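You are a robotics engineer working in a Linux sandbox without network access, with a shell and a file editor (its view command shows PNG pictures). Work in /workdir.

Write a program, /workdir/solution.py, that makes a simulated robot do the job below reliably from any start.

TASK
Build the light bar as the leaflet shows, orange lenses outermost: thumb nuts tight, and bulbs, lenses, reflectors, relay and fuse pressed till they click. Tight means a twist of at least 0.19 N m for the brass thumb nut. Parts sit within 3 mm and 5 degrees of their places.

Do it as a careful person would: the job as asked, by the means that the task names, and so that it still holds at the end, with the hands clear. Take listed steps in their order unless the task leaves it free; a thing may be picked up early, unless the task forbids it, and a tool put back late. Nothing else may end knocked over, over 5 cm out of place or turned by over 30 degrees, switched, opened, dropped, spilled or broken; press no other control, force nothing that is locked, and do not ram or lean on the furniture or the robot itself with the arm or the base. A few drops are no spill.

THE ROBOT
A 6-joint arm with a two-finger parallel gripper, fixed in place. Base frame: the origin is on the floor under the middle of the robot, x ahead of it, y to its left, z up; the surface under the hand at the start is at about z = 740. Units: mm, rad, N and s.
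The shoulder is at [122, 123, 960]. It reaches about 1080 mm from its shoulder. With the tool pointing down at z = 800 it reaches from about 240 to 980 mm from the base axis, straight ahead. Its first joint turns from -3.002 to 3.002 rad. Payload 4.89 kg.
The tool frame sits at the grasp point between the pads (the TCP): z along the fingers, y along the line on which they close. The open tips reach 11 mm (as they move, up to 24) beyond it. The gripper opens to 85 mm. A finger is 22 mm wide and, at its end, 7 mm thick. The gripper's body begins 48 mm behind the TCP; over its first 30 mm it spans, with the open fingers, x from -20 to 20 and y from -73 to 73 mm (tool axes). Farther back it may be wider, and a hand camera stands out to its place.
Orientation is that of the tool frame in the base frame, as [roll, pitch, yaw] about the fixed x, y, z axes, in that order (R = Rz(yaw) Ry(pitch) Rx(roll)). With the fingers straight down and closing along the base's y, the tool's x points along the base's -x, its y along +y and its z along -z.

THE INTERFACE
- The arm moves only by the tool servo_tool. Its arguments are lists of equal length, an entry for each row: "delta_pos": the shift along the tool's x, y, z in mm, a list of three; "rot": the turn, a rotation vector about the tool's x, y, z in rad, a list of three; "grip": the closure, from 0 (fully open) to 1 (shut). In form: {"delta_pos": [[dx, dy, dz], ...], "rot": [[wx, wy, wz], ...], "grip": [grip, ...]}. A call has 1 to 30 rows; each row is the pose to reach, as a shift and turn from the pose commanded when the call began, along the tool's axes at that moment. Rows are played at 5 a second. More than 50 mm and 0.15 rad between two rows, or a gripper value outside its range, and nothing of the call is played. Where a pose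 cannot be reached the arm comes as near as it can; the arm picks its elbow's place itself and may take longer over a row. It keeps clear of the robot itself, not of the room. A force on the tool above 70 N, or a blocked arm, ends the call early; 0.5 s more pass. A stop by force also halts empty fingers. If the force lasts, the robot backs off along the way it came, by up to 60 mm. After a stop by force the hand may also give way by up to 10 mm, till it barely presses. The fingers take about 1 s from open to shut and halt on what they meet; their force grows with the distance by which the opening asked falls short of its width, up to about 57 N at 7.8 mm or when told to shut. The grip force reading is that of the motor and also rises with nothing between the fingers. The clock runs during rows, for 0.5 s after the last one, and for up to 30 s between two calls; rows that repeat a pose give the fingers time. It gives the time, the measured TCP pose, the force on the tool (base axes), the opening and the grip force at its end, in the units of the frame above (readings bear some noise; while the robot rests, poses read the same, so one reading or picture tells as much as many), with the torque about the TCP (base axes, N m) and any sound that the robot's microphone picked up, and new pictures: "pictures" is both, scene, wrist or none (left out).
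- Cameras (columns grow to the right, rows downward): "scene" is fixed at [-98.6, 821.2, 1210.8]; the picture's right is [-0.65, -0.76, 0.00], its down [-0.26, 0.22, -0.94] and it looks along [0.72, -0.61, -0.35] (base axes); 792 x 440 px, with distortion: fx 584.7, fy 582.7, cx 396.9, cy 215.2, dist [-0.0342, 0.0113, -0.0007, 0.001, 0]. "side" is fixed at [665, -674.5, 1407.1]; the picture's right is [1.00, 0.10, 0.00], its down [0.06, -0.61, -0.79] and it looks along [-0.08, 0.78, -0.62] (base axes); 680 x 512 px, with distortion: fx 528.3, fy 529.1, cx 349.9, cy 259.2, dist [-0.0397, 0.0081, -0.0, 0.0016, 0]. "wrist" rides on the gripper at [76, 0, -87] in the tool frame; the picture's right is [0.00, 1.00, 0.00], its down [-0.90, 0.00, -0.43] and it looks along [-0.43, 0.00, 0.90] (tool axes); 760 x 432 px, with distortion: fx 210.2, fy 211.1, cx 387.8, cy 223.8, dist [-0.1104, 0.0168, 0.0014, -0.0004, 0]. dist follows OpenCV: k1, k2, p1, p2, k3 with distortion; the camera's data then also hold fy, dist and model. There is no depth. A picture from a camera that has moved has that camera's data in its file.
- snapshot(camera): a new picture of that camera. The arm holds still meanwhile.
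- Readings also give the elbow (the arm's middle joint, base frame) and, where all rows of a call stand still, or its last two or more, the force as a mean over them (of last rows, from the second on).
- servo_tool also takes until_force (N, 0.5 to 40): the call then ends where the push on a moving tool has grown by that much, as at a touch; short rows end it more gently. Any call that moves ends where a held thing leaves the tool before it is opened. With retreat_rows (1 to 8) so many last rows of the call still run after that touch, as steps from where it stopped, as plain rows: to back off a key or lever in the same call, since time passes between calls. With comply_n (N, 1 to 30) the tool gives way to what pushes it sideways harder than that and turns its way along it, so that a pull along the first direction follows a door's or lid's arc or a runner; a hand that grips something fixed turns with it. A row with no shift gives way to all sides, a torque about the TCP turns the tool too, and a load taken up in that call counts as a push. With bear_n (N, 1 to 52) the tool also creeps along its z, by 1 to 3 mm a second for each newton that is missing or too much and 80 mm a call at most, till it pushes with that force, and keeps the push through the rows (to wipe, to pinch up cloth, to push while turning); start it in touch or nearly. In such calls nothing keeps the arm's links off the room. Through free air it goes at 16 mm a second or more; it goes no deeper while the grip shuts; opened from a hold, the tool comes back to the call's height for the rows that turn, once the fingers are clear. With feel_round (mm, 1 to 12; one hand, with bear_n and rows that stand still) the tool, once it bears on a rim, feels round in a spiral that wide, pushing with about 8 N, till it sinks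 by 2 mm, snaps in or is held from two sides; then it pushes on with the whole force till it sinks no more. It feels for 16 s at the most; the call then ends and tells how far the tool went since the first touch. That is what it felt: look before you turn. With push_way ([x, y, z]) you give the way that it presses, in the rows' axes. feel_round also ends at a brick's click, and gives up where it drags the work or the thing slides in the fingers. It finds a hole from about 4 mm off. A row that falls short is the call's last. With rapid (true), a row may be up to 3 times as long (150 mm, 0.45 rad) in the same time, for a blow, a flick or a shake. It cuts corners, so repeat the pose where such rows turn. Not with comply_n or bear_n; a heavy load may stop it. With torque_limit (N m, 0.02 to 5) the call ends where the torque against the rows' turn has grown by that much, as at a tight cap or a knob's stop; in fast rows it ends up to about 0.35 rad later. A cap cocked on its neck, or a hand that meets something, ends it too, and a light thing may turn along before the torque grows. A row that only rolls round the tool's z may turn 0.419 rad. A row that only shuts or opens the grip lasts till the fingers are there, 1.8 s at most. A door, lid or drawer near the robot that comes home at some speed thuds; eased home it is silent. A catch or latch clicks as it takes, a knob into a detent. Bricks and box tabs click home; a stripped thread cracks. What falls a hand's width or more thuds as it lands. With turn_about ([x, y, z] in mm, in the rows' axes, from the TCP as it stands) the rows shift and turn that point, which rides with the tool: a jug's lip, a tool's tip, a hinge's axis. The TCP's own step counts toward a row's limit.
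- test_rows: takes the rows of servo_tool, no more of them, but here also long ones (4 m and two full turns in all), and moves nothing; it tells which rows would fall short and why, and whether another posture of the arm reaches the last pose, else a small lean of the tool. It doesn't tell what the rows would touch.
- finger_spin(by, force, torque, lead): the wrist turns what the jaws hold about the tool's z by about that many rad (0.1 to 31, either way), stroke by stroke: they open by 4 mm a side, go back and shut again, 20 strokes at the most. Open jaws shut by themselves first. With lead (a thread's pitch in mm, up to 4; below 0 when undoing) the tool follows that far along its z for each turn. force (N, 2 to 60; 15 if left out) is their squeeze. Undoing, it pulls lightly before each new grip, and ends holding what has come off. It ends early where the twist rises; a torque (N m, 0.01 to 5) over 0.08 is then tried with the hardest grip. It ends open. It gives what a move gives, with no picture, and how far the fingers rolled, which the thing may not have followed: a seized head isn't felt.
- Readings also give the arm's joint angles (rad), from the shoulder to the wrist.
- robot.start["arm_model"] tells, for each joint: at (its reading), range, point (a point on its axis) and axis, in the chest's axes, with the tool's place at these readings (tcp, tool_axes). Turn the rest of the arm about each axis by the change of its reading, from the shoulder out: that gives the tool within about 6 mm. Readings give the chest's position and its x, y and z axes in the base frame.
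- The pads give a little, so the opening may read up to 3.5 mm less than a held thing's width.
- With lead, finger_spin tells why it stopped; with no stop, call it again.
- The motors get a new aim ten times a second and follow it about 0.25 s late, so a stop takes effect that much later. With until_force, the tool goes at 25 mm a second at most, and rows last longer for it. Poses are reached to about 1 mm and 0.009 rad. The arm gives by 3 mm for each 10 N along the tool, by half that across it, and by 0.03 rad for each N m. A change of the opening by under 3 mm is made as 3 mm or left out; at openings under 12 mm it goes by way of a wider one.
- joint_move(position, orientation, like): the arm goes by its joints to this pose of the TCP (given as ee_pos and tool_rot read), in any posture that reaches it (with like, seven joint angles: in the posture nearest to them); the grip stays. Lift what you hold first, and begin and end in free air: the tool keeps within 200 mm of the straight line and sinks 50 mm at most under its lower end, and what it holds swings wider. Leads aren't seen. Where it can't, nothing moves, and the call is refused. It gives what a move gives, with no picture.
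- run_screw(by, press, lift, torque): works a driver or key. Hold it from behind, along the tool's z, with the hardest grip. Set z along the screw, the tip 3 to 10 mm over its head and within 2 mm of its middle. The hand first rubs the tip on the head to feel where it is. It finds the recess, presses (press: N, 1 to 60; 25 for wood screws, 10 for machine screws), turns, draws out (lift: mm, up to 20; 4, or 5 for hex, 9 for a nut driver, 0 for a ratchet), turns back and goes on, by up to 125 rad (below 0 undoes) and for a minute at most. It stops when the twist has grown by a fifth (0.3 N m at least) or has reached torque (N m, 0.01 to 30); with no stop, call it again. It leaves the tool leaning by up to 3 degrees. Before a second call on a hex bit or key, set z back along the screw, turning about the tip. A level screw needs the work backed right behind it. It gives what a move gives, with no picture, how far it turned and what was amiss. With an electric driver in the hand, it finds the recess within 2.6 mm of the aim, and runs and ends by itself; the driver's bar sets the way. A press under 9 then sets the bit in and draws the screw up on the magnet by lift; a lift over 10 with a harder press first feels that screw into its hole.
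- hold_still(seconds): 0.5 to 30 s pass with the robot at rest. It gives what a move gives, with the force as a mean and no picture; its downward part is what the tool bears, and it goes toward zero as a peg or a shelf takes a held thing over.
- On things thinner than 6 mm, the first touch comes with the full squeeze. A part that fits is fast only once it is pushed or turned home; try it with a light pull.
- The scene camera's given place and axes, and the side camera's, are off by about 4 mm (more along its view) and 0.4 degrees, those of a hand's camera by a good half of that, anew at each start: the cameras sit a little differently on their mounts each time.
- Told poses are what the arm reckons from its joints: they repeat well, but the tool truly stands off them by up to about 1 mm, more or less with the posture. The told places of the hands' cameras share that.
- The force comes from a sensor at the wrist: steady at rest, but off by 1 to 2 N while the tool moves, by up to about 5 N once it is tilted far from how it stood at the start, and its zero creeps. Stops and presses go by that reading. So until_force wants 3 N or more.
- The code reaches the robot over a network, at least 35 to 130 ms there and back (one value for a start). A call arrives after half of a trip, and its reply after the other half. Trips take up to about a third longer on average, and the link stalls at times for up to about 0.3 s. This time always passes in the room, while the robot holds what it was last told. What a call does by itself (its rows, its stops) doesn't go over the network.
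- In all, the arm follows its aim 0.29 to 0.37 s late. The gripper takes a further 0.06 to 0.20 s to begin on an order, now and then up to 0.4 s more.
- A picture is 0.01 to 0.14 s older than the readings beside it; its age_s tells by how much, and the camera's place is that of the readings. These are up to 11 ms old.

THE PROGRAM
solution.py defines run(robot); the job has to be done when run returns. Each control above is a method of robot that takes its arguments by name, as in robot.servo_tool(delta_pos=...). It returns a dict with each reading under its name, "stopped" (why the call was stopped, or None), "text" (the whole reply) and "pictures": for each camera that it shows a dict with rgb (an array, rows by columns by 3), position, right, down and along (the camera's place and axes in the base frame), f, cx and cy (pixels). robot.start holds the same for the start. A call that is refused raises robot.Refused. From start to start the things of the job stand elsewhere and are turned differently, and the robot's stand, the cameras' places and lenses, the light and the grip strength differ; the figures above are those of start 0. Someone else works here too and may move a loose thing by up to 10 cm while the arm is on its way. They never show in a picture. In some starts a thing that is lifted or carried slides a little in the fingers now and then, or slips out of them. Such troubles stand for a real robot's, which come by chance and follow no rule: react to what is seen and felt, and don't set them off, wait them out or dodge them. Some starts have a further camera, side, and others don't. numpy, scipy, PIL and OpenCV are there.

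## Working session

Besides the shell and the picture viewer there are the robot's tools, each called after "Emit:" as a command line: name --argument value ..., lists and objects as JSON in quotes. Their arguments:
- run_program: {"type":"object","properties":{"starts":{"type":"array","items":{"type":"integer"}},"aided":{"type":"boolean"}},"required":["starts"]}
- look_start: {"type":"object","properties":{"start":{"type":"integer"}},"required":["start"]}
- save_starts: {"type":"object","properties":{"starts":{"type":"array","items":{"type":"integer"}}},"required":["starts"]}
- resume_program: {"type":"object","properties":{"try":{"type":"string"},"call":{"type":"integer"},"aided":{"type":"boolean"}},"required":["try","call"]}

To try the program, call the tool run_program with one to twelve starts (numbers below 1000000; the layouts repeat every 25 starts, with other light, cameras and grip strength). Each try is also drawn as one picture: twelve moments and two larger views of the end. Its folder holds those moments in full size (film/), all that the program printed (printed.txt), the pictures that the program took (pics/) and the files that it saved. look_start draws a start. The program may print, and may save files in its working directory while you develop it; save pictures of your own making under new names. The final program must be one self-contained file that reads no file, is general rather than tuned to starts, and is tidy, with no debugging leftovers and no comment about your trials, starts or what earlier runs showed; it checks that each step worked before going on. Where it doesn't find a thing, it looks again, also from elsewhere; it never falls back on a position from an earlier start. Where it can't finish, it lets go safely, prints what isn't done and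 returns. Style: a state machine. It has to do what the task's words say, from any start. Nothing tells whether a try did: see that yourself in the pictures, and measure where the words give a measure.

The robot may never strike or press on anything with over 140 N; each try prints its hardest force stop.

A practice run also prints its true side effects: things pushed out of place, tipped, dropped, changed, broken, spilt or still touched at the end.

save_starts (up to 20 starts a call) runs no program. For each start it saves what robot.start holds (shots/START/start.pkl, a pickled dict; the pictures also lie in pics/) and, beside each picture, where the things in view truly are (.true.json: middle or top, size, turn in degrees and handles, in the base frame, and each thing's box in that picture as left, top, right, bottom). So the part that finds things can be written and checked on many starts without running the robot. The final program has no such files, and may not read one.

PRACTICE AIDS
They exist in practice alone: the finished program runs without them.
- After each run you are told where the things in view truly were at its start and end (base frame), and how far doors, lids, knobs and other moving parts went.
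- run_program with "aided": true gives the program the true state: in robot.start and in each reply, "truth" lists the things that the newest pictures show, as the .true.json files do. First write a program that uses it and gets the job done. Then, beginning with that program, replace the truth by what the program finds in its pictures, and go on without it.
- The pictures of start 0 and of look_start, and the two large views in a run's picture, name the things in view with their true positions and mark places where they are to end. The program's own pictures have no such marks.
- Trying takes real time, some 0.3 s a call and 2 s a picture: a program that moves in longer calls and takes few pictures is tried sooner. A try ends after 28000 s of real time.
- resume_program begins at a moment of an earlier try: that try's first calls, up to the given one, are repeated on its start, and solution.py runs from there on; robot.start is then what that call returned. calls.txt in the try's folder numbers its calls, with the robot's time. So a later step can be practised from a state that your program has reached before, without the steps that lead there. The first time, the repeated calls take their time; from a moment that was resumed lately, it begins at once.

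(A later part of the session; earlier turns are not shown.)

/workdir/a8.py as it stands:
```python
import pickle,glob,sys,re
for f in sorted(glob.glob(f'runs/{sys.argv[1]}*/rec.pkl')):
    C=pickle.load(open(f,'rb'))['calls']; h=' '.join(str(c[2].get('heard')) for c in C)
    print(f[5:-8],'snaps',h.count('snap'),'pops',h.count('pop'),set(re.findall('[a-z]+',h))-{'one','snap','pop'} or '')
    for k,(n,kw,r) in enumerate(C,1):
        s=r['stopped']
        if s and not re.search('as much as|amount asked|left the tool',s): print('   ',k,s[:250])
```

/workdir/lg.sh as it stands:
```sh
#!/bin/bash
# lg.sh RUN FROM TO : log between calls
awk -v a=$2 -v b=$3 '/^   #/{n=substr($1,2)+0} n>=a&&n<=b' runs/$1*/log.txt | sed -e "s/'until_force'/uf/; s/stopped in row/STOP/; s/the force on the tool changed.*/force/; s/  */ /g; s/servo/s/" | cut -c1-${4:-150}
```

```bash
cd /workdir && ls runs | tail -20 && python sm.py 036_start115 | tail -80; python a8.py 036
```

```text
035_start107
035_start108
035_start109
035_start110
035_start112
035_start114
035_start121
035_start122
036_start102
036_start103
036_start106
036_start111
036_start113
036_start115
036_start116
036_start117
036_start118
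036_start119
036_start120
036_start123

SURVEY @11 r47 
L gasket @31 r273 [784,622,759] z1.0 L1.40 F2.5 (-15,-15) +16 h1.4 h1.3 
R gasket @45 r342 [781,-93,759] z1.0 L1.56 F1.9 (7,7) +16 h1.5 h1.6 
L lamp back @58 r385 [699,620,756] z1.0 L1.09 F2.0 (0,0) +16 h0.9 h0.8 
R lamp back @71 r429 [696,-88,756] z1.0 L1.23 F1.8 (0,0) +16 h1.3 h1.3 
L outer nut @85 r522 [552,628,758] z1.0 L1.11 F2.7 (0,0) +16 h0.4 h0.4 
L inner nut @138 r836 [609,-21,758] z1.0 L1.25 F2.6 (0,0) +16 h0.8 h0.8 
R outer nut @189 r1106 [550,690,758] z1.0 L1.11 F2.7 (0,0) +16 h1.2 h1.2 
SURVEY R inner nut @239 r1364 
R inner nut @283 r1580 [463,-178,752] z0.0 L0.88 A4.2 (44,-44) +16 h0.6 
R inner nut @296 r2354 [525,346,749] z1.0 L1.21 F2.6 (0,0) +16 h1.1 h1.2 
L outer bulb @348 r2606 [541,482,747] z0.0 L1.49 F6.8 (37,-52) +16 h0.8 h1.0 snap 
L inner bulb @367 r2681 [512,699,756] z0.0 L1.58 A2.4 (0,0) +16 h1.8 
L inner bulb @379 r2706 [525,345,747] z-0.0 L1.58 F7.6 (-37,52) +16 h1.5 h1.4 snap 
R outer bulb @399 r2777 [659,-196,747] z-0.0 L1.39 A2.9 (0,0) +16 h1.8 
R outer bulb @412 r2872 [524,347,747] z0.0 L1.68 F6.7 (-37,52) +16 h1.5 h1.5 snap 
R inner bulb @432 r2944 [713,-203,747] z-0.0 L1.39 A4.4 (14,14) +16 !! the fingers missed the part 
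R inner bulb @439 r3058 [707,-202,747] z-0.0 L1.35 A4.5 (7,22) +16 h1.5 
R inner bulb @453 r3189 [524,348,747] z-0.0 L1.79 F6.7 (-37,52) +16 h1.9 h1.8 snap 
L red lens @473 r3265 [618,618,764] z1.0 L1.07 F1.7 (0,0) +16 h1.5 h1.3 snap 
R red lens @492 r3344 [615,-83,764] z1.0 L1.28 F1.6 (0,0) +16 h1.4 h1.4 snap 
L orange lens @512 r3442 [616,691,764] z1.0 L1.17 F1.8 (-7,-7) +16 h1.2 h0.9 snap 
R orange lens @531 r3513 [473,-13,761] z1.0 L0.93 F1.6 (-6,7) +16 h1.2 h1.1/1.7/5° FR snap 
L reflector @557 r3677 [620,545,754] z1.0 L1.02 F3.4 (0,0) +16 h0.8 h0.8 snap 
R reflector @585 r3818 [611,-156,754] z1.0 L1.42 F3.3 (0,0) +16 h1.0 h1.0 snap 
relay @603 r3932 [497,568,763] z-0.0 L0.94 F3.4 (-45,44) +16 h1.5/3.5/2° h1.5 snap 
fuse @621 r4036 [539,-106,753] z-0.0 L1.32 A3.0 (0,0) +16 h1.0 
fuse @633 r4088 [630,-89,753] z-0.0 L1.33 F4.8 (45,-45) +16 h1.4 h1.4 snap 
FINISH @652 r4209 !!!! The light bar is built.
036_start102 snaps 12 pops 0 
036_start103 snaps 12 pops 0 
036_start106 snaps 12 pops 0 
036_start111 snaps 12 pops 0 
    503 stopped in row 5: it sank and bears again, or is held from two sides; the commanded pose is now the measured one
036_start113 snaps 12 pops 0 
    44 stopped in row 5: it sank and bears again, or is held from two sides; the commanded pose is now the measured one
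036_start115 snaps 12 pops 0 
    548 stopped in row 5: it sank and bears again, or is held from two sides; the commanded pose is now the measured one
036_start116 snaps 12 pops 0 
    43 stopped in row 5: it sank and bears again, or is held from two sides; the commanded pose is now the measured one
036_start117 snaps 12 pops 0 
036_start118 snaps 12 pops 0 
    203 stopped in row 5: it sank and bears again, or is held from two sides; the commanded pose is now the measured one
036_start119 snaps 12 pops 0 
036_start120 snaps 12 pops 0 
036_start123 snaps 12 pops 0 
```

```bash
cd /workdir && ls runs/036_start115 runs/036_start115/film; cat runs/036_start115/printed.txt | tail -30; wc -l src/*.py
```

```text
runs/036_start115:
calls.txt
film
film.png
log.txt
pics
printed.txt
rec.pkl
solution.py

runs/036_start115/film:
00_0s.png
01_41s.png
02_111s.png
03_189s.png
04_279s.png
05_393s.png
06_541s.png
07_757s.png
08_986s.png
09_1214s.png
10_1419s.png
11_1618s.png
439 right inner bulb: the fingers missed the part
653 The light bar is built.
done 20/20 calls 653 real 4210
   106 src/00_head.py
    58 src/10_kin.py
   112 src/20_view.py
   154 src/30_solids.py
    56 src/35_models.py
   160 src/40_fit.py
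   114 src/45_sweep.py
   218 src/50_find.py
   104 src/55_job.py
   173 src/60_scene.py
   293 src/65_plan.py
   124 src/70_arm.py
   541 src/80_build.py
  2213 total
```

View /workdir/runs/036_start115/film.png

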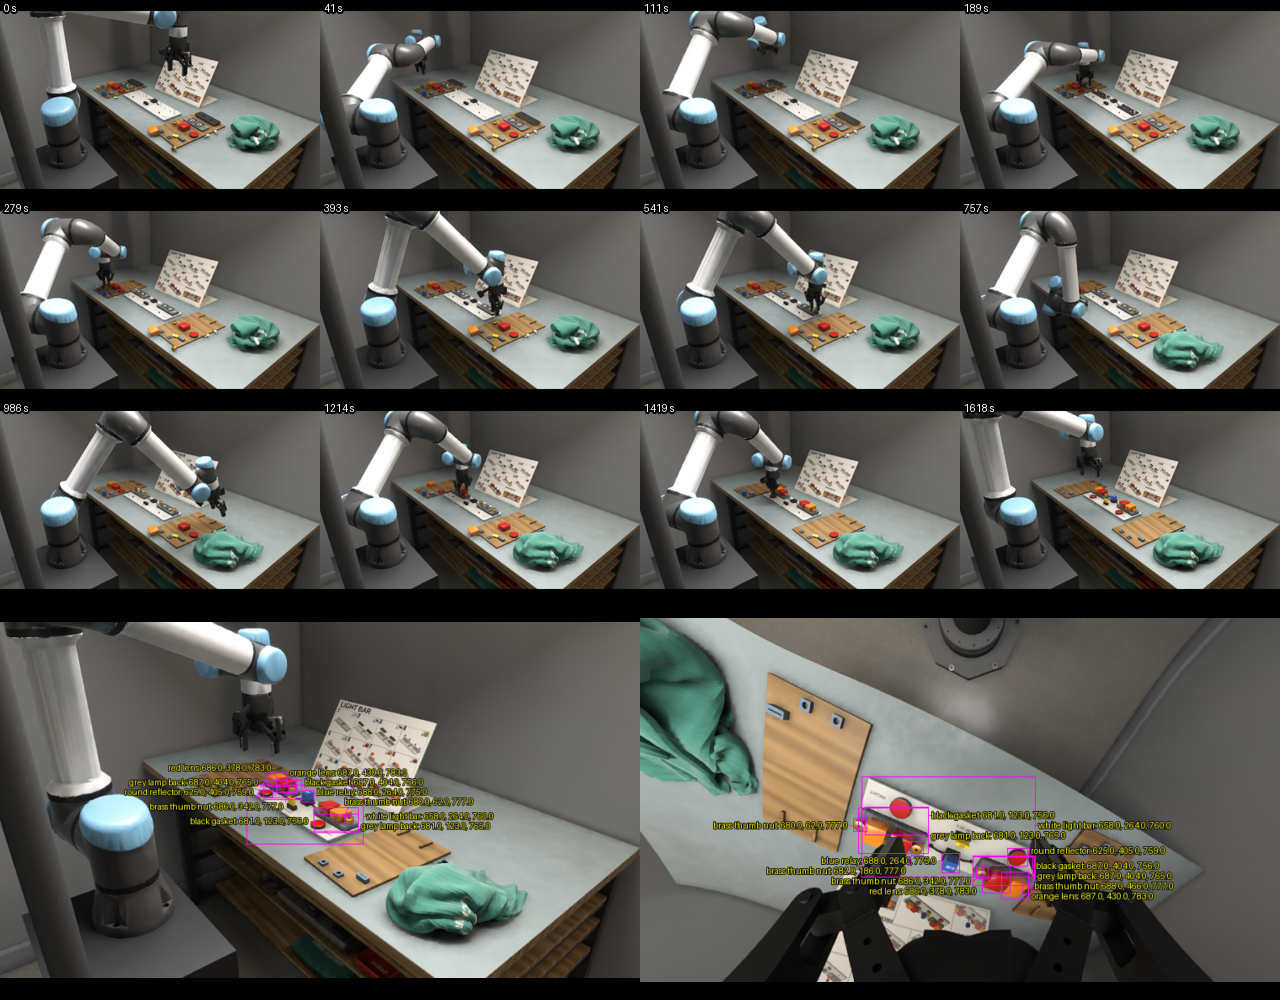

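```bash
cd /workdir && cat src/60_scene.py src/65_plan.py
```

```text
# ---------------------------------------------------------------- what is known of the bench

class Bench:
    def __init__(self):
        self.bar, self.leaflet, self.boards, self.cloth = None, None, [], NOTHING
        self.loose, self.fitted = [], []
        self.felt = []  # where the finger tips have met something unseen since they last took a part

    @property
    def level(self):
        return self.bar.pose[2, 3] if self.bar else TABLE_Z

    def things(self, without=None):
        known = [self.bar, *self.boards, *self.fitted, *self.loose]
        return [thing for thing in known if thing and thing is not without]

    def neighbours(self, thing):
        return [other for other in self.things(thing)
                if norm(other.middle - thing.middle) < other.model.radius + thing.model.radius + 40]

    def seat(self, job):
        return (job.host.part if job.host else self.bar).pose @ shift(job.spot)

    def move_bar(self, pose):
        for thing in self.fitted:
            thing.pose = pose @ inverse(self.bar.pose) @ thing.pose
        self.bar.pose = pose

    def floor(self, points):
        """The height of the table, a board or the bar's plate under each point."""
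        heights = np.full(len(points), self.level)
        for thing, top in [(board, BOARD_TOP) for board in self.boards] + [(self.bar, BAR_TOP)]:
            heights[thing.spans(points, 2)] = self.level + top
        return heights

    def obstacles(self, without=None):
        """Points on all that stands above the floor, grown sideways by as much as its place is uncertain."""
        clouds = [self.cloth, self.leaflet.cloud if self.leaflet else NOTHING, *self.felt]
        for thing in self.things(without):
            model, margin = thing.model, 1.2 if thing in self.loose else 0.5
            skin = apply(thing.pose, model.skin) + model.normals @ thing.pose[:3, :3].T * [margin, margin, 0]
            clouds += [skin[skin[:, 2] > self.floor(skin) + 1], apply(thing.pose, model.points)]
        return np.vstack(clouds)

    def relief(self, without):
        """A function that tells the greatest height at or next to each of some points."""
        obstacles, low, heights = self.obstacles(without), self.bar.middle[:2] - 1000, np.zeros((500, 500))

        def cells(points):
            return tuple(np.clip((points[:, :2] - low) / 4, 0, 499).astype(int).T)

        np.maximum.at(heights, cells(obstacles), obstacles[:, 2])
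        heights = ndimage.maximum_filter(heights, 5)
        return lambda points: np.maximum(heights[cells(points)], self.floor(points))

    def board_corners(self, scale=1.0):
        return np.vstack([apply(board.pose, scale * board.model.corners) for board in self.boards])

    def within(self, points, margin):
        """Which points lie between or on the boards, or no farther out than the margin."""
        outline = cv2.convexHull(np.float32(self.board_corners()[:, :2]))
        return np.array([cv2.pointPolygonTest(outline, point[:2].tolist(), True) > -margin for point in points])

    def may_hold_part(self, point):
        beside, _, before = apply(inverse(self.leaflet.pose), point)
        return self.within([point], 260)[0] and (before > 4 or abs(beside) > LEAFLET.corners[:, 0].max() + 4)

    def support(self, point):
        """The height of the floor under a point, or of the plates that are fitted there."""
        plates = [thing for thing in self.fitted if thing.model in PLATES and thing.spans(point)]
        return self.floor(point[None])[0] + sum(thickness(plate.model) for plate in plates)

    def buries(self, thing):
        return all(thing.middle[2] < self.support(thing.middle + 6 * way) for way in (X, Y, -X, -Y))

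    def cover(self, thing):
        """What lies over a thing, if anything does."""
        return next((other for other in self.things(thing)
                     if other.spans(thing.middle) and other.pose[2, 3] > thing.pose[2, 3]), None)

    def settle(self, thing):
        """Levels a thing that seems to lie all but flat on the floor, the more readily if it has nothing to lean on."""
        up = max([*np.eye(3), *-np.eye(3)], key=lambda axis: thing.pose[2, :3] @ axis)
        if thing.model in ROUND and up[2] == 0:
            up = unit(thing.pose[2, :3] * [1, 1, 0])
        level = about(thing.middle, swing(thing.pose[:3, :3] @ up, Z)) @ thing.pose
        cloud = apply(level, thing.model.cloud)
        gap = cloud[:, 2].min() - self.floor(thing.middle[None])[0]
        alone = cKDTree(self.obstacles(thing)).query(cloud)[0].min() > 2
        slack = 3.0 if alone else 1.2
        if angle_between(thing.pose[:3, :3] @ up, Z) < slack / thing.model.radius and abs(gap) < slack:
            thing.pose = shift(-0.7 * gap * Z) @ level

    def drop(self, thing):
        """Takes it that a thing has fallen straight down."""
        thing.pose = shift(Z * (self.support(thing.middle) - thing.cloud[:, 2].min())) @ thing.pose

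    def shows_in_place(self, thing, views):
        """Whether the views show the thing where it is taken to be."""
        seen = Thing(thing.model, thing.pose)
        seen.likeness = likeness(seen, views, self.neighbours(thing), leeway(1, 1, 0.3, 0.01, 0.01, 0.02))
        near = norm(seen.middle - thing.middle) < 2.8 and alike(thing.model, seen.pose, thing.pose, 5 * DEG)
        return near and seen.likeness > 0.3

    def review(self, views, centre, radius):
        """Brings the loose things round a point up to date from new views."""
        for thing in sorted(self.loose, key=lambda thing: -norm(thing.middle - centre)):
            near, distance = nearest(views, thing.middle), norm(thing.middle - centre)
            if distance < radius + thing.model.radius and len(near) > 1:
                others = self.neighbours(thing)
                seen = recognise(thing, near, others)
                if seen and not self.buries(seen):
                    thing.model, thing.pose, thing.likeness = seen.model, seen.pose, seen.likeness
                    self.settle(thing)
                elif distance < 1 or sum(visible(thing.middle[None], view, others) for view in near) > 1:
                    self.loose.remove(thing)
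        for thing in discover(views, self.things(),
                              lambda point: norm(point - centre) < radius + 80 and self.may_hold_part(point)):
            if self.may_hold_part(thing.middle) and not self.buries(thing):
                self.settle(thing)
                self.loose.append(thing)

    def add_plate(self, model, guesses, views):
        """Adds the plate that fits best near any of the guessed poses, and tells whether there is a new one."""
        found = []
        for pose in guesses:
            plate = confirm_plate(model, pose, nearest(views, pose[:3, 3], 5), ())
            if plate and all(norm(plate.middle - other.middle) > 20 for other in self.things() if other.model is model):
                found.append(plate)
        self.loose += sorted(found, key=lambda plate: -plate.likeness)[:1]
        return bool(found)

    def find_plate_near(self, model, point, views):
        near = nearest(views, point)
        return len(near) > 1 and self.add_plate(model, rummage(model, point, near, self.things()), views)

    def find_plates(self, model, count, views):
        """Looks for gaskets or lamp backs till that many are known: lying flat at any likely height, or else tilted."""
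        zone, hints = self.board_corners(1.7), []

        def missing():
            return sum(thing.model is model for thing in self.loose) < count

        for height in (16.5, BOARD_TOP, 0) if model is GASKET else (BOARD_TOP, 0, 16.5):
            while missing():
                known = [thing for thing in self.things() if thing.model in PLATES]
                bottom = self.level + height
                guesses = sweep(model, shift(Z * bottom), bottom + thickness(model), views, zone, known, 3, 3)
                if not self.add_plate(model, guesses, views):
                    hints += guesses
                    break
        for hint in hints:
            if missing():
                self.find_plate_near(model, hint[:3, 3], views)

    def refit_boards(self, views):
        """Finds which board is which, and which way round it lies."""
        for k, board in enumerate(self.boards):
            board.pose[2, 3], near = self.level, nearest(views, board.middle, 6)
            choices = [Thing(model, board.pose @ turn(Z, yaw)) for model in BOARDS for yaw in (0, np.pi)]
            self.boards[k] = max(choices, key=lambda choice: likeness(choice, near, self.loose, SLIDING, (7, 5, 3, 2)))

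    def find_cloth(self, views):
        low, high = self.bar.middle - (750, 750, 15), self.bar.middle + (750, 750, 90)
        grid = np.mgrid[tuple(slice(a, b, 9) for a, b in zip(low, high))].reshape(3, -1).T
        green, shown = np.zeros((2, len(grid)))
        for view in views:
            inside = view.shows(grid)
            shown += inside
            green += inside & (view.lookup(grid, cv2.dilate(view.paints & BITS["green"], np.ones((7, 7)))) > 0)
        self.cloth = grid[(green > 1) & (green > 0.85 * shown)]


# ---------------------------------------------------------------- planning grips

def hand_corners(opening):
    """Outermost points of the fingers, the gripper's body and the camera, in the tool frame."""
    half, tip = opening / 2, finger_tip(opening)
    ledges = [(11, half, tip), (11, half + 8, tip), (14, half + 31, tip - 46),
              (20, max(half + 31, 66), -60), (36, 36, -75)]
    return np.array([(a * x, b * y, z) for x, y, z in ledges for a in (-1, 1) for b in (-1, 1)]
                    + [(x, y, z) for x, z in ((98, -75), (108, -100)) for y in (-24, 24)])


def hand_skin(opening):
    """Points spread over the faces between those corners."""
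    pairs = hand_corners(opening).reshape(-1, 2, 3)
    rungs = np.linspace(pairs[:, 0], pairs[:, 1], 9, axis=1)
    return np.vstack([np.linspace(rungs[:-4], rungs[2:-2], 4).reshape(-1, 3), *rungs[-2:]])


def drawn_back(tool):
    """Where the fingers set out for a grip: straight over it, or back along them if one is lower than the other."""
    return shift(25 * Z) @ tool if abs(tool[2, 1]) < 0.07 else tool @ shift(-25 * Z)


def headroom(points, opening):
    """How far the hand can advance along its z before it meets any of the points (in the tool frame)."""
    x, y, z = np.abs(points[:, 0]), np.abs(points[:, 1]), points[:, 2]
    out, tip = y - opening / 2, finger_tip(opening)
    front = np.select(
        [(x < 11.3) & (out > -0.3) & (out < 8), (x < 15) & (out > 0) & (out < 33), (x < 21) & (out < 20),
         (x < 21) & (y < max(opening / 2 + 33, 68)),
         (np.hypot(x, y) < 46) | (np.abs(points[:, 0] - 70) < 40) & (y < 26)],
        [tip, tip - 17 - 1.1 * np.maximum(out - 8, 0), tip - 38, -45, -72], -1000)
    return (z - front).min(initial=1000)


@dataclass
class Move:
    """Takes a part, seen in `pose`, with the tool at `grip` in its frame, and brings it to `target`."""
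    cost: float
    pose: np.ndarray = None
    grip: np.ndarray = None
    width: float = 0.0
    opening: float = 0.0
    target: np.ndarray = None
    final: bool = False
    skew: float = 0.0
    drag: np.ndarray = None  # how far the open fingers draw the part along to give it the skew


class Planner:
    SAFE_HEIGHT = 72  # above the table, for the lowest point of the hand and of what it holds
    RELEASE = 9  # how much wider than a part the fingers open to let it go

    def __init__(self, kinematics, bench):
        self.kinematics, self.bench = kinematics, bench

    def outward(self, point):
        return unit((point - self.kinematics.origin) * [1, 1, 0])

    def raised(self, pose, load=NOTHING):
        """The pose, lifted till the hand and the load's points (in the tool frame) are at the safe height."""
        lowest = apply(pose, np.vstack([hand_corners(0), hand_corners(85), load]))[:, 2].min()
        cloth = self.bench.cloth[norm(self.bench.cloth[:, :2] - pose[:2, 3]) < 75, 2]
        return shift(Z * max(max([self.bench.level + self.SAFE_HEIGHT, *cloth]) - lowest, 0)) @ pose

    def path(self, start, end, load):
        """Rows that take the arm by its joints from one posture to another, high enough; None if it is barred."""
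        ends = [self.kinematics.chain(posture)[0][2, 3] for posture in (start, end)]
        for count in itertools.accumulate(itertools.repeat(1), lambda count, _: int(1.15 * count) + 1):
            poses = []
            for share in np.linspace(0, 1, count + 1):
                pose = self.kinematics.chain(start + (end - start) * share)[0]
                pose[2, 3] = max(pose[2, 3], ends[0] + (ends[1] - ends[0]) * share)
                poses.append(self.raised(pose, load))
            if all(rows_between(a, b) == 1 for a, b in zip(poses, poses[1:])) or count > 150:
                postures = [self.kinematics.solve(pose) for pose in poses[1:-1]]
                return poses if all(posture is None or self.arm_is_clear(posture) for posture in postures) else None

    def low_path(self, start, end, part, load, opening):
        """Rows from over one pose to over another that keep the hand and the load's points (in the tool frame)
        just above all that they pass; None if the arm can't go that way."""
        postures = [self.kinematics.solve(pose) for pose in (start, end)]
        if any(posture is None for posture in postures):
            return None
        pads, points = Z * finger_tip(opening), np.vstack([hand_skin(opening), load])
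        margins, relief = 6 + 0.11 * norm(points - pads), self.bench.relief(part)
        for count in itertools.count(2):
            poses = [self.kinematics.chain(posture)[0] for posture in np.linspace(*postures, count)]
            places = np.linspace(apply(start, pads), apply(end, pads), count)
            poses = [shift(place - apply(pose, pads)) @ pose for pose, place in zip(poses, places)]
            if all(rows_between(a, b, 18) == 1 for a, b in zip(poses, poses[1:])):
                break
        heights = [(relief(apply(pose, points)) + margins - points @ pose[2, :3]).max() for pose in poses]
        heights = ndimage.maximum_filter1d([start[2, 3], *heights, end[2, 3]], 3)[1:-1]
        for pose, height in zip(poses, heights):
            pose[2, 3] = height
        postures = [self.kinematics.solve(pose) for pose in poses]
        return poses if all(posture is not None and self.arm_is_clear(posture) for posture in postures) else None

    def viewpoint(self, eye, way, lean):
        """A pose that has the camera at or near `eye`, facing a level `way`, with the fingers leaning that way."""
        for back, more, higher in sorted(itertools.product(range(0, 300, 20), (0, -0.2, 0.2, -0.4), (0, 40, 100)),
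                                         key=lambda change: change[0] + 150 * abs(change[1]) + change[2]):
            pose = turn(Z, heading(way)) @ turn(Y, -lean - more) @ DOWN @ shift(-Mount.STATED[:3, 3])
            pose = self.raised(shift(eye - back * self.outward(eye) + higher * Z) @ pose)
            if self.effort(pose) < np.inf:
                return pose
        return None

    def close_ups(self, point, height, swivel=0.0):
        way = turn(Z, swivel)[:3, :3] @ self.outward(point)
        eyes = [point + height * (Z - back * way + side * np.cross(Z, way))
                for back, side in ((0.1, 0.6), (0.75, 0), (0.1, -0.6))]
        return [self.viewpoint(eye, way, 22 * DEG) for eye in eyes]

    def arm_is_clear(self, posture):
        pose, joints = self.kinematics.chain(posture)
        links = np.vstack([np.linspace(a, b, 5) for a, b in zip(joints, [*joints[1:], apply(pose, -130 * Z)])])
        if links[:, 2].min() < self.bench.level + 62 or joints[:, 2].min() < self.bench.level + 85:
            return False
        if not self.bench.leaflet:
            return True
        hand = apply(pose, hand_corners(60))
        offset = np.abs(apply(inverse(self.bench.leaflet.pose), np.vstack([links, hand])) - LEAFLET.middle)
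        gaps = norm(np.maximum(offset - np.ptp(LEAFLET.corners, axis=0) / 2, 0))
        return gaps[:len(links)].min() > 75 and gaps[len(links):].min() > 10

    def effort(self, pose):
        """How awkward a pose of the tool is; infinite where the arm can't take it."""
        lean = angle_between(pose[:3, 2], -Z)
        posture = self.kinematics.solve(pose) if lean < 63 * DEG else None
        if posture is None or not self.arm_is_clear(posture):
            return np.inf
        strain = 0.02 * posture[5] ** 2 + 0.15 / posture[2] + 0.2 / np.sin(posture[4]) - 0.2
        return lean ** 2 + 3 * max(lean - 0.85, 0) + strain

    def room(self, pose, opening, obstacles):
        """How far the hand can advance from the pose and still keep off the floor and the obstacles."""
        corners = apply(pose, hand_corners(opening))
        above = corners[:, 2] - self.bench.floor(corners) - np.where(np.arange(len(corners)) < 8, 1.0, 4.0)
        return min(above.min() / -pose[2, 2], headroom(apply(inverse(pose), obstacles), opening) - 0.8)

    def admits(self, tool, width, part):
        """Whether the hand can stand at this pose with the part in its fingers."""
        return self.effort(tool) < np.inf and self.room(tool, width, self.bench.obstacles(part)) > -1

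    def options(self, poses, grip, bias=0.0):
        """The part's poses that a grip reaches, easiest first. `bias` counts against its top pointing outward."""
        efforts = [(self.effort(pose @ grip) + bias * (1 + pose[:3, 2] @ self.outward(pose[:3, 3])), k)
                   for k, pose in enumerate(poses) if pose[2, :3] @ grip[:3, 2] < -0.45]
        return [(effort, poses[k]) for effort, k in sorted(efforts) if effort < np.inf]

    def best_move(self, part, targets, final, skew=0.0):
        """The cheapest way to bring the part to one of the target poses in one grip, if there is any.
        With `skew`, the fingers first turn it by that much where it lies."""
        kind, best, by_axis = KINDS[part.model], Move(12.0), final and part.model is NUT
        obstacles, reach = self.bench.obstacles(part), 135 + part.model.radius
        far = np.sign(part.pose[:3, 0] @ self.outward(part.middle))
        pivot = 45 * far if part.model in PLATES and abs(skew) < 10 * DEG else 0
        turning = about(part.middle + pivot * part.pose[:3, 0], turn(Z, skew))
        part = Thing(part.model, turning @ part.pose)
        here = np.vstack([obstacles[norm(obstacles - part.middle) < reach], part.cloud[::3]])
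        there = obstacles[norm(obstacles - targets[0][:3, 3]) < reach]
        choices, poses = [], twins(part.model, part.pose, False)
        for grip, width, face in kind.grips:
            picks = self.options(poses, grip) if not by_axis or grip[2, 2] < -0.999 else []
            places = self.options(targets, grip, 0 if final else 0.5) if picks else []
            if places and not (skew and part.model in PLATES and far * grip[0, 3] > -40):
                choices.append((picks[0][0] + places[0][0], grip, width, face, picks, places))
        for least, centred, width, face, picks, places in sorted(choices, key=lambda choice: choice[0]):
            for slide in (0,) if by_axis else (0, -3, 3, -6, 6, -9, 9, -13, 13):
                grip, lever = centred @ shift(slide, 0, -finger_tip(width)), abs(slide) + abs(centred[0, 3])
                band = face[np.abs(face[:, 0] - slide) < 11] - (slide, 0)
                if not len(band):
                    continue
                deepest = centred[2, 3] - NUT_HOLD if by_axis else min(band[:, 1].min() + 20, band[:, 1].max() + 3)
                bound = least + hold_cost(band, deepest, lever)
                starts = [(effort + 2 / spare, pose, width + 2 * spare,
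                           min(self.room(pose @ grip, width + gap, here) for gap in (2, spare, 2 * spare)))
                          for effort, pose in picks if bound + effort - picks[0][0] + 0.25 < best.cost
                          for spare in np.array([8, 4.5, 2.2]) + 16 * abs(skew)]
                starts = [start for start in starts if start[3] > band[:, 1].min() + 2.5]
                ends = [(effort, target, min(self.room(target @ grip, width + gap, there) for gap in (0, self.RELEASE)))
                        for effort, target in places if starts and bound + effort - places[0][0] < best.cost]
                for start, end in itertools.product(frontier(starts), frontier(ends)):
                    depth = min(start[-1], end[-1], deepest)
                    pads = apply(start[1], centred[:3, 3])
                    move = Move(start[0] + end[0] + hold_cost(band, depth, lever), start[1], grip @ shift(Z * depth),
                                width, start[2], end[1], final, skew, pads - apply(inverse(turning), pads))
                    if move.cost < best.cost and self.can_lift(move, part.model):
                        best = move
        return best if best.pose is not None else None

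    def can_lift(self, move, model):
        load = apply(inverse(move.grip), model.corners)
        return all(self.effort(tool) < np.inf and self.effort(self.raised(drawn_back(tool), load)) < np.inf
                   for tool in (shift(-move.drag) @ move.pose @ move.grip, move.target @ move.grip))

    def to_seat(self, part, job, skew=0.0):
        targets = twins(part.model, shift(Z * job.kind.drop) @ self.bench.seat(job), True)
        return self.best_move(part, targets, True, skew)

    def next_move(self, part, job):
        """The thing to move and how: the part to its seat if one grip will do, else to a handier place,
        else a neighbour out of its way."""
        for skew in np.array([0, 5, -5, 9, -9, 12, -12, 16, -16, 22, -22]) * DEG:
            move = self.to_seat(part, job, skew) if not skew or part.model in PLATES else None
            move = move or self.aside(part, job, skew)
            if move:
                return part, move
        for other in sorted(self.bench.neighbours(part), key=lambda other: norm(other.middle - part.middle)):
            move = self.aside(other) if other in self.bench.loose else None
            if move:
                return other, move
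        return part, None

    def free_spots(self, part):
        """Level places between the boards with room round them, the handiest first."""
        corners = self.bench.board_corners()
        low, high = corners.min(0), corners.max(0)
        grid = np.mgrid[low[0]:high[0]:15, low[1]:high[1]:15].reshape(2, -1).T
        grid = grid[self.bench.within(grid, -35)]
        spots = np.column_stack([grid, self.bench.floor(np.insert(grid, 2, self.bench.level, axis=1))])
        space = cKDTree(self.bench.obstacles(part)[:, :2]).query(grid)[0] - min(part.model.radius, 45)
        reach = norm(grid - self.kinematics.origin[:2])
        costs = 60 / np.maximum(space + 10, 0.1) + np.abs(reach - 580) / 150 + norm(spots - part.middle) / 1000
        chosen = []
        for spot in spots[np.argsort(costs)][np.sort(costs) < 12]:
            if all(norm(spot - other) > 60 for other in chosen):
                chosen.append(spot)
        return chosen[:3]

    def aside(self, part, job=None, skew=0.0):
        """A move to a free place. With a job, it leaves the part so that it can then go to its seat,
        or failing that, a step nearer to that."""
        halfway, taken = None, cKDTree(self.bench.obstacles(part)[:, :2])
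        for spot in self.free_spots(part):
            for up in KINDS[part.model].rests:
                lying = swing(up, Z) @ shift(-part.model.middle)
                lying[2, 3] -= apply(lying, part.model.corners)[:, 2].min()
                targets = [shift(spot) @ turn(Z, yaw * DEG) @ lying @ turn(Z, spin)
                           for yaw in range(0, 360, 20) for spin in (0, np.pi)[:1 + (up[2] == 0)]]
                targets = [pose for pose in targets
                           if taken.query(apply(pose, part.model.cloud[::4])[:, :2])[0].min() > 4]
                for _ in range(4):
                    move = self.best_move(part, targets, False, skew) if targets else None
                    if not move:
                        break
                    if not job or self.leads_on(part, move.target, job):
                        return move
                    halfway = halfway or move
                    targets = [target for target in targets if not alike(part.model, target, move.target, 30 * DEG)]
            if halfway:
                break
        return halfway

    def leads_on(self, part, pose, job):
        actual, part.pose = part.pose, pose
        move, part.pose = self.to_seat(part, job), actual
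        return move is not None


def rows_between(pose, other, step=46.0):
    change = inverse(pose) @ other
    return int(max(norm(change[:3, 3]) / step, norm(rotvec(change)) / 0.138)) + 1


def twins(model, pose, all_round):
    """Poses in which the part looks the same; the first has its y level."""
    if model not in ROUND:
        return [pose, pose @ turn(Z, np.pi)][:1 + all_round]
    level = np.arctan2(pose[2, 1], pose[2, 0]) if abs(pose[2, 2]) < 0.999 else 0
    return [pose @ turn(Z, level + spin * DEG) for spin in range(0, 360 if all_round else 180, 15)]


def frontier(options):
    """Drops the options (cost first, room last) that a cheaper one with as much room makes needless."""
    kept = []
    for option in sorted(options, key=lambda option: option[0]):
        if not kept or option[-1] > kept[-1][-1] + 0.2:
            kept.append(option)
    return kept


def hold_cost(band, depth, lever):
    """How insecure a hold is, from the points of the gripped face that lie in line with the pads."""
    held = band[band[:, 1] < depth]
    bite = np.minimum(depth - held[:, 1], 11 - np.abs(held[:, 0])).max(initial=0)
    if bite < 2.5:
        return np.inf
    return 5 / bite + (5 + norm(held.mean(0)) / 4) / (norm(held.std(0)) + 0.1) + lever / 40
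```

```bash
cd /workdir && ./lg.sh 036_start115 236 300 230
```

```text
 #236 t608 s30 {'torque_limit': 0.3} [680.2, 62.0, 799.1] F[0.2, 0.8, 0.1] Mz-0.27 w23.2 g56.7 STOP 3: the torque grew by the amount asked; the c 
 #237 t609 s2 [680.2, 62.1, 799.1] F[-0.6, 0.8, 0.6] Mz0.29 w23.2 g56.4 
CHECK right outer thumb nut @237 real1360
 #238 t610 s1 [680.2, 62.0, 799.1] F[-0.4, 0.8, 0.4] Mz0.0 w32.0 g0.1 
 #239 t611 s3P [680.1, 61.9, 836.4] F[-0.5, 0.4, -0.1] Mz-0.01 w32.0 g0.0 
 like thumb nut 1.13 d[-0.41 -0.26 0.05] r[-0.17 0.11 0.05]
SURVEY right inner thumb nut @239 real1364
 #240 t616 s19P [694.1, 652.9, 853.5] F[-0.2, 0.8, 0.5] Mz-0.01 w85.2 g0.2 
 #241 t617 s3P [624.9, 690.2, 853.1] F[-0.1, 0.6, 0.4] Mz-0.01 w85.2 g0.1 
 #242 t619 s3P [559.2, 750.5, 853.7] F[-0.1, 0.4, 0.5] Mz0.01 w85.2 g0.1 
 #243 t620 s4P [473.0, 801.3, 854.1] F[-0.1, 1.0, 0.1] Mz0.0 w85.2 g0.1 
 #244 t622 s4P [487.2, 718.2, 853.7] F[0.1, 1.2, 0.3] Mz-0.01 w85.2 g0.0 
 #245 t624 s4P [607.2, 717.3, 853.6] F[-0.8, 1.2, 0.1] Mz0.0 w85.2 g0.1 
 #246 t626 s4P [675.8, 655.6, 854.3] F[-0.2, 0.8, 0.0] Mz0.0 w85.2 g0.1 
 #247 t628 s3P [734.0, 603.5, 853.9] F[-0.2, 1.4, 0.3] Mz-0.01 w85.2 g0.2 
 #248 t629 s3P [785.0, 544.8, 853.6] F[-0.1, 0.9, -0.1] Mz0.01 w85.2 g0.1 
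 #249 t632 s3P [726.8, 596.1, 854.0] F[-0.2, 0.9, 0.1] Mz0.0 w85.2 g0.1 
 #250 t633 s4P [606.5, 597.1, 853.5] F[0.2, 1.1, -0.2] Mz0.0 w85.2 g0.2 
 #251 t635 s4P [486.9, 597.2, 853.9] F[-0.1, 0.8, 0.4] Mz0.0 w85.2 g0.1 
 #252 t637 s4P [486.3, 476.8, 853.3] F[-0.2, 1.8, -0.3] Mz0.0 w85.2 g0.1 
 #253 t638 s4P [606.6, 477.4, 853.2] F[-0.7, 1.1, 0.0] Mz-0.01 w85.2 g0.0 
 #254 t640 s4P [726.2, 476.4, 853.8] F[-0.8, 0.2, 0.0] Mz0.0 w85.2 g0.0 
 #255 t641 s4P [829.3, 464.4, 853.6] F[-0.6, 1.0, 0.1] Mz0.0 w85.2 g0.0 
 #256 t643 s4P [845.7, 356.0, 853.5] F[-0.6, 1.7, -0.3] Mz-0.01 w85.2 g0.1 
 #257 t645 s4P [725.1, 357.1, 854.1] F[0.2, 0.7, 0.3] Mz0.0 w85.2 g0.2 
 #258 t646 s4P [604.9, 357.1, 854.2] F[0.0, 1.0, 0.0] Mz0.01 w85.2 g0.2 
 #259 t648 s4P [485.9, 357.3, 854.2] F[0.1, 1.2, 0.0] Mz0.0 w85.2 g0.1 
 #260 t650 s4P [484.8, 238.0, 854.1] F[-0.5, 1.2, 0.4] Mz0.0 w85.2 g0.1 
 #261 t651 s4P [605.1, 236.6, 854.2] F[-0.6, 1.2, 0.2] Mz0.0 w85.2 g0.2 
 #262 t653 s4P [724.9, 236.2, 853.3] F[-0.7, 1.2, 0.4] Mz0.0 w85.2 g0.0 
 #263 t654 s4P [845.0, 235.6, 854.4] F[-0.8, 1.1, 0.3] Mz-0.01 w85.2 g0.0 
 #264 t656 s4P [844.2, 115.9, 854.0] F[-0.4, 1.3, 0.4] Mz0.0 w85.2 g0.0 
 #265 t658 s4P [724.5, 117.1, 853.9] F[0.2, 1.3, 0.1] Mz0.0 w85.2 g0.1 
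 #266 t659 s4P [604.6, 117.1, 853.6] F[-0.1, 0.8, 0.4] Mz0.0 w85.2 g0.2 
 #267 t661 s4P [484.2, 117.7, 853.3] F[-0.1, 0.8, 0.1] Mz0.0 w85.2 g0.0 
 #268 t663 s4P [483.6, -2.1, 853.4] F[-0.1, 1.0, 0.1] Mz0.0 w85.2 g0.1 
 #269 t664 s4P [603.2, -2.7, 853.7] F[-0.6, 0.8, 0.3] Mz0.0 w85.2 g0.1 
 #270 t666 s4P [723.9, -3.2, 853.9] F[-0.5, 0.9, 0.5] Mz0.01 w85.2 g0.2 
 #271 t668 s4P [843.0, -4.3, 853.6] F[-0.8, 0.9, 0.4] Mz-0.01 w85.2 g0.1 
 #272 t669 s4P [842.8, -124.6, 854.1] F[-0.5, 1.6, 0.5] Mz0.0 w85.2 g0.0 
 #273 t671 s4P [723.3, -123.3, 854.3] F[0.2, 1.2, 0.4] Mz0.0 w85.2 g0.0 
 #274 t672 s4P [603.3, -122.0, 853.6] F[-0.1, 0.8, 0.3] Mz-0.01 w85.2 g0.0 
 #275 t674 s4P [483.0, -121.5, 853.8] F[0.1, 0.9, 0.5] Mz0.0 w85.2 g0.1 
 #276 t676 s4P [482.4, -242.4, 853.7] F[-0.1, 1.3, 0.1] Mz0.0 w85.2 g0.1 
 #277 t677 s4P [602.6, -242.5, 869.9] F[-0.6, 1.1, 0.2] Mz0.0 w85.2 g0.0 
 #278 t679 s4P [722.4, -243.7, 870.0] F[-0.4, 0.6, 0.4] Mz0.0 w85.2 g0.1 
 #279 t681 s4P [841.9, -244.2, 870.1] F[-0.6, 1.2, 0.1] Mz0.01 w85.2 g0.1 
 #280 t682 s4P [841.6, -364.9, 861.4] F[0.1, 1.1, 0.4] Mz0.01 w85.2 g0.2 
 #281 t684 s4P [721.9, -363.6, 869.8] F[0.2, 0.6, -0.4] Mz0.0 w85.2 g0.2 
 #282 t686 s4P [601.9, -362.4, 853.4] F[0.7, 1.0, 0.5] Mz-0.01 w85.2 g0.0 
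 #283 t687 s4P [482.1, -362.0, 853.3] F[0.7, 1.0, -0.4] Mz-0.03 w85.2 g0.0 
 [('red le', 1.3), ('reflec', 1.0), ('red le', 1.4), ('reflec', 1.3), ('orange', 1.3), ('orange', 1.0), ('relay', 0.9), ('bulb', 1.3), ('bulb', 1.1), ('fuse', 1.3), ('bulb', 1.1), ('bulb', 1.4), ('thumb ', 0.8)] cloth 5218
INSPECT right inner thumb nut @283 real1580
 #284 t719 s6P [572.5, -159.9, 839.1] F[-0.6, 0.6, 0.6] Mz-0.04 w85.2 g0.0 
 #285 t721 s4P [488.9, -189.2, 838.6] F[-0.3, 1.7, 0.4] Mz-0.11 w85.2 g0.0 
 #286 t722 s3P [523.8, -271.3, 838.3] F[-0.5, 1.5, 0.6] Mz-0.09 w85.2 g0.0 
 part [ 463.02 -178.15 752. ] z[-0.98 -0.22 0. ] 0.88 move 4.2 final=False skew 0 lean 44,-44 w23.6 open40 tip[-3.02 0. 8.78]
PICK right inner thumb nut @286 real2190
 #287 t734 s22P [447.0, -181.6, 836.7] F[0.4, 0.2, 1.3] Mz-0.05 w39.2 g0.0 
 like thumb nut 0.72 d[-0.14 -0.05 0.01] r[-0. 0. 0.]
 #288 t738 s16 {uf: 5.0} [446.9, -181.4, 766.1] F[0.5, 0.3, 1.6] Mz-0.05 w39.2 g0.1 
 #289 t740 s1 [446.9, -181.5, 766.2] F[0.6, 0.2, 2.3] Mz-0.04 w23.2 g56.3 
SET_DOWN right inner thumb nut @289 real2333
 #290 t742 s3 {uf: 40} [446.9, -181.5, 779.6] F[0.5, 0.4, 0.7] Mz-0.09 w23.2 g57.1 
 #291 t743 s3 [446.8, -181.5, 837.9] F[0.2, 0.4, 0.7] Mz-0.07 w23.2 g56.9 
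 #292 t750 s30P [511.7, 341.4, 837.8] F[0.8, -0.3, 1.2] Mz0.03 w23.2 g57.2 
 held 0.64 d[-0.05 -0.04 -0.05] r[-0. -0. 0.] at[524.94 346.3 821.6 ]
 #293 t753 s14 {uf: 5.0} [512.8, 341.0, 768.4] F[0.4, -0.1, 1.2] Mz0.01 w23.2 g56.6 
 #294 t756 s5 {uf: 3} [511.6, 340.8, 765.7] F[0.9, 0.2, 2.4] Mz-0.01 w23.2 g56.7 STOP 5: force
 #295 t757 s1 [511.5, 340.9, 765.7] F[0.9, 0.0, 1.8] Mz0.0 w32.0 g0.1 
 #296 t759 s3 [511.4, 340.9, 790.0] F[0.8, 0.4, 1.7] Mz-0.06 w32.0 g0.1 
INSPECT right inner thumb nut @296 real2354
 #297 t760 s3 [511.5, 341.0, 837.7] F[0.2, 0.3, 1.8] Mz-0.06 w32.0 g0.0 
 #298 t762 s5P [608.6, 418.0, 838.7] F[0.3, 1.0, 0.5] Mz-0.09 w85.2 g0.0 
 #299 t763 s3P [552.9, 349.9, 838.9] F[0.0, 1.7, 0.6] Mz-0.13 w85.2 g0.0 
 #300 t765 s3P [625.4, 298.6, 838.9] F[0.2, 1.5, 0.6] Mz-0.12 w85.2 g0.1 
 part [524.78 345.96 749.33] z[ 0. -0. 1.] 1.21 move 2.6 final=True skew 0 lean 0,0 w23.6 open40 tip[0. 0. 7.5]
PICK right inner thumb nut @300 real2360
```

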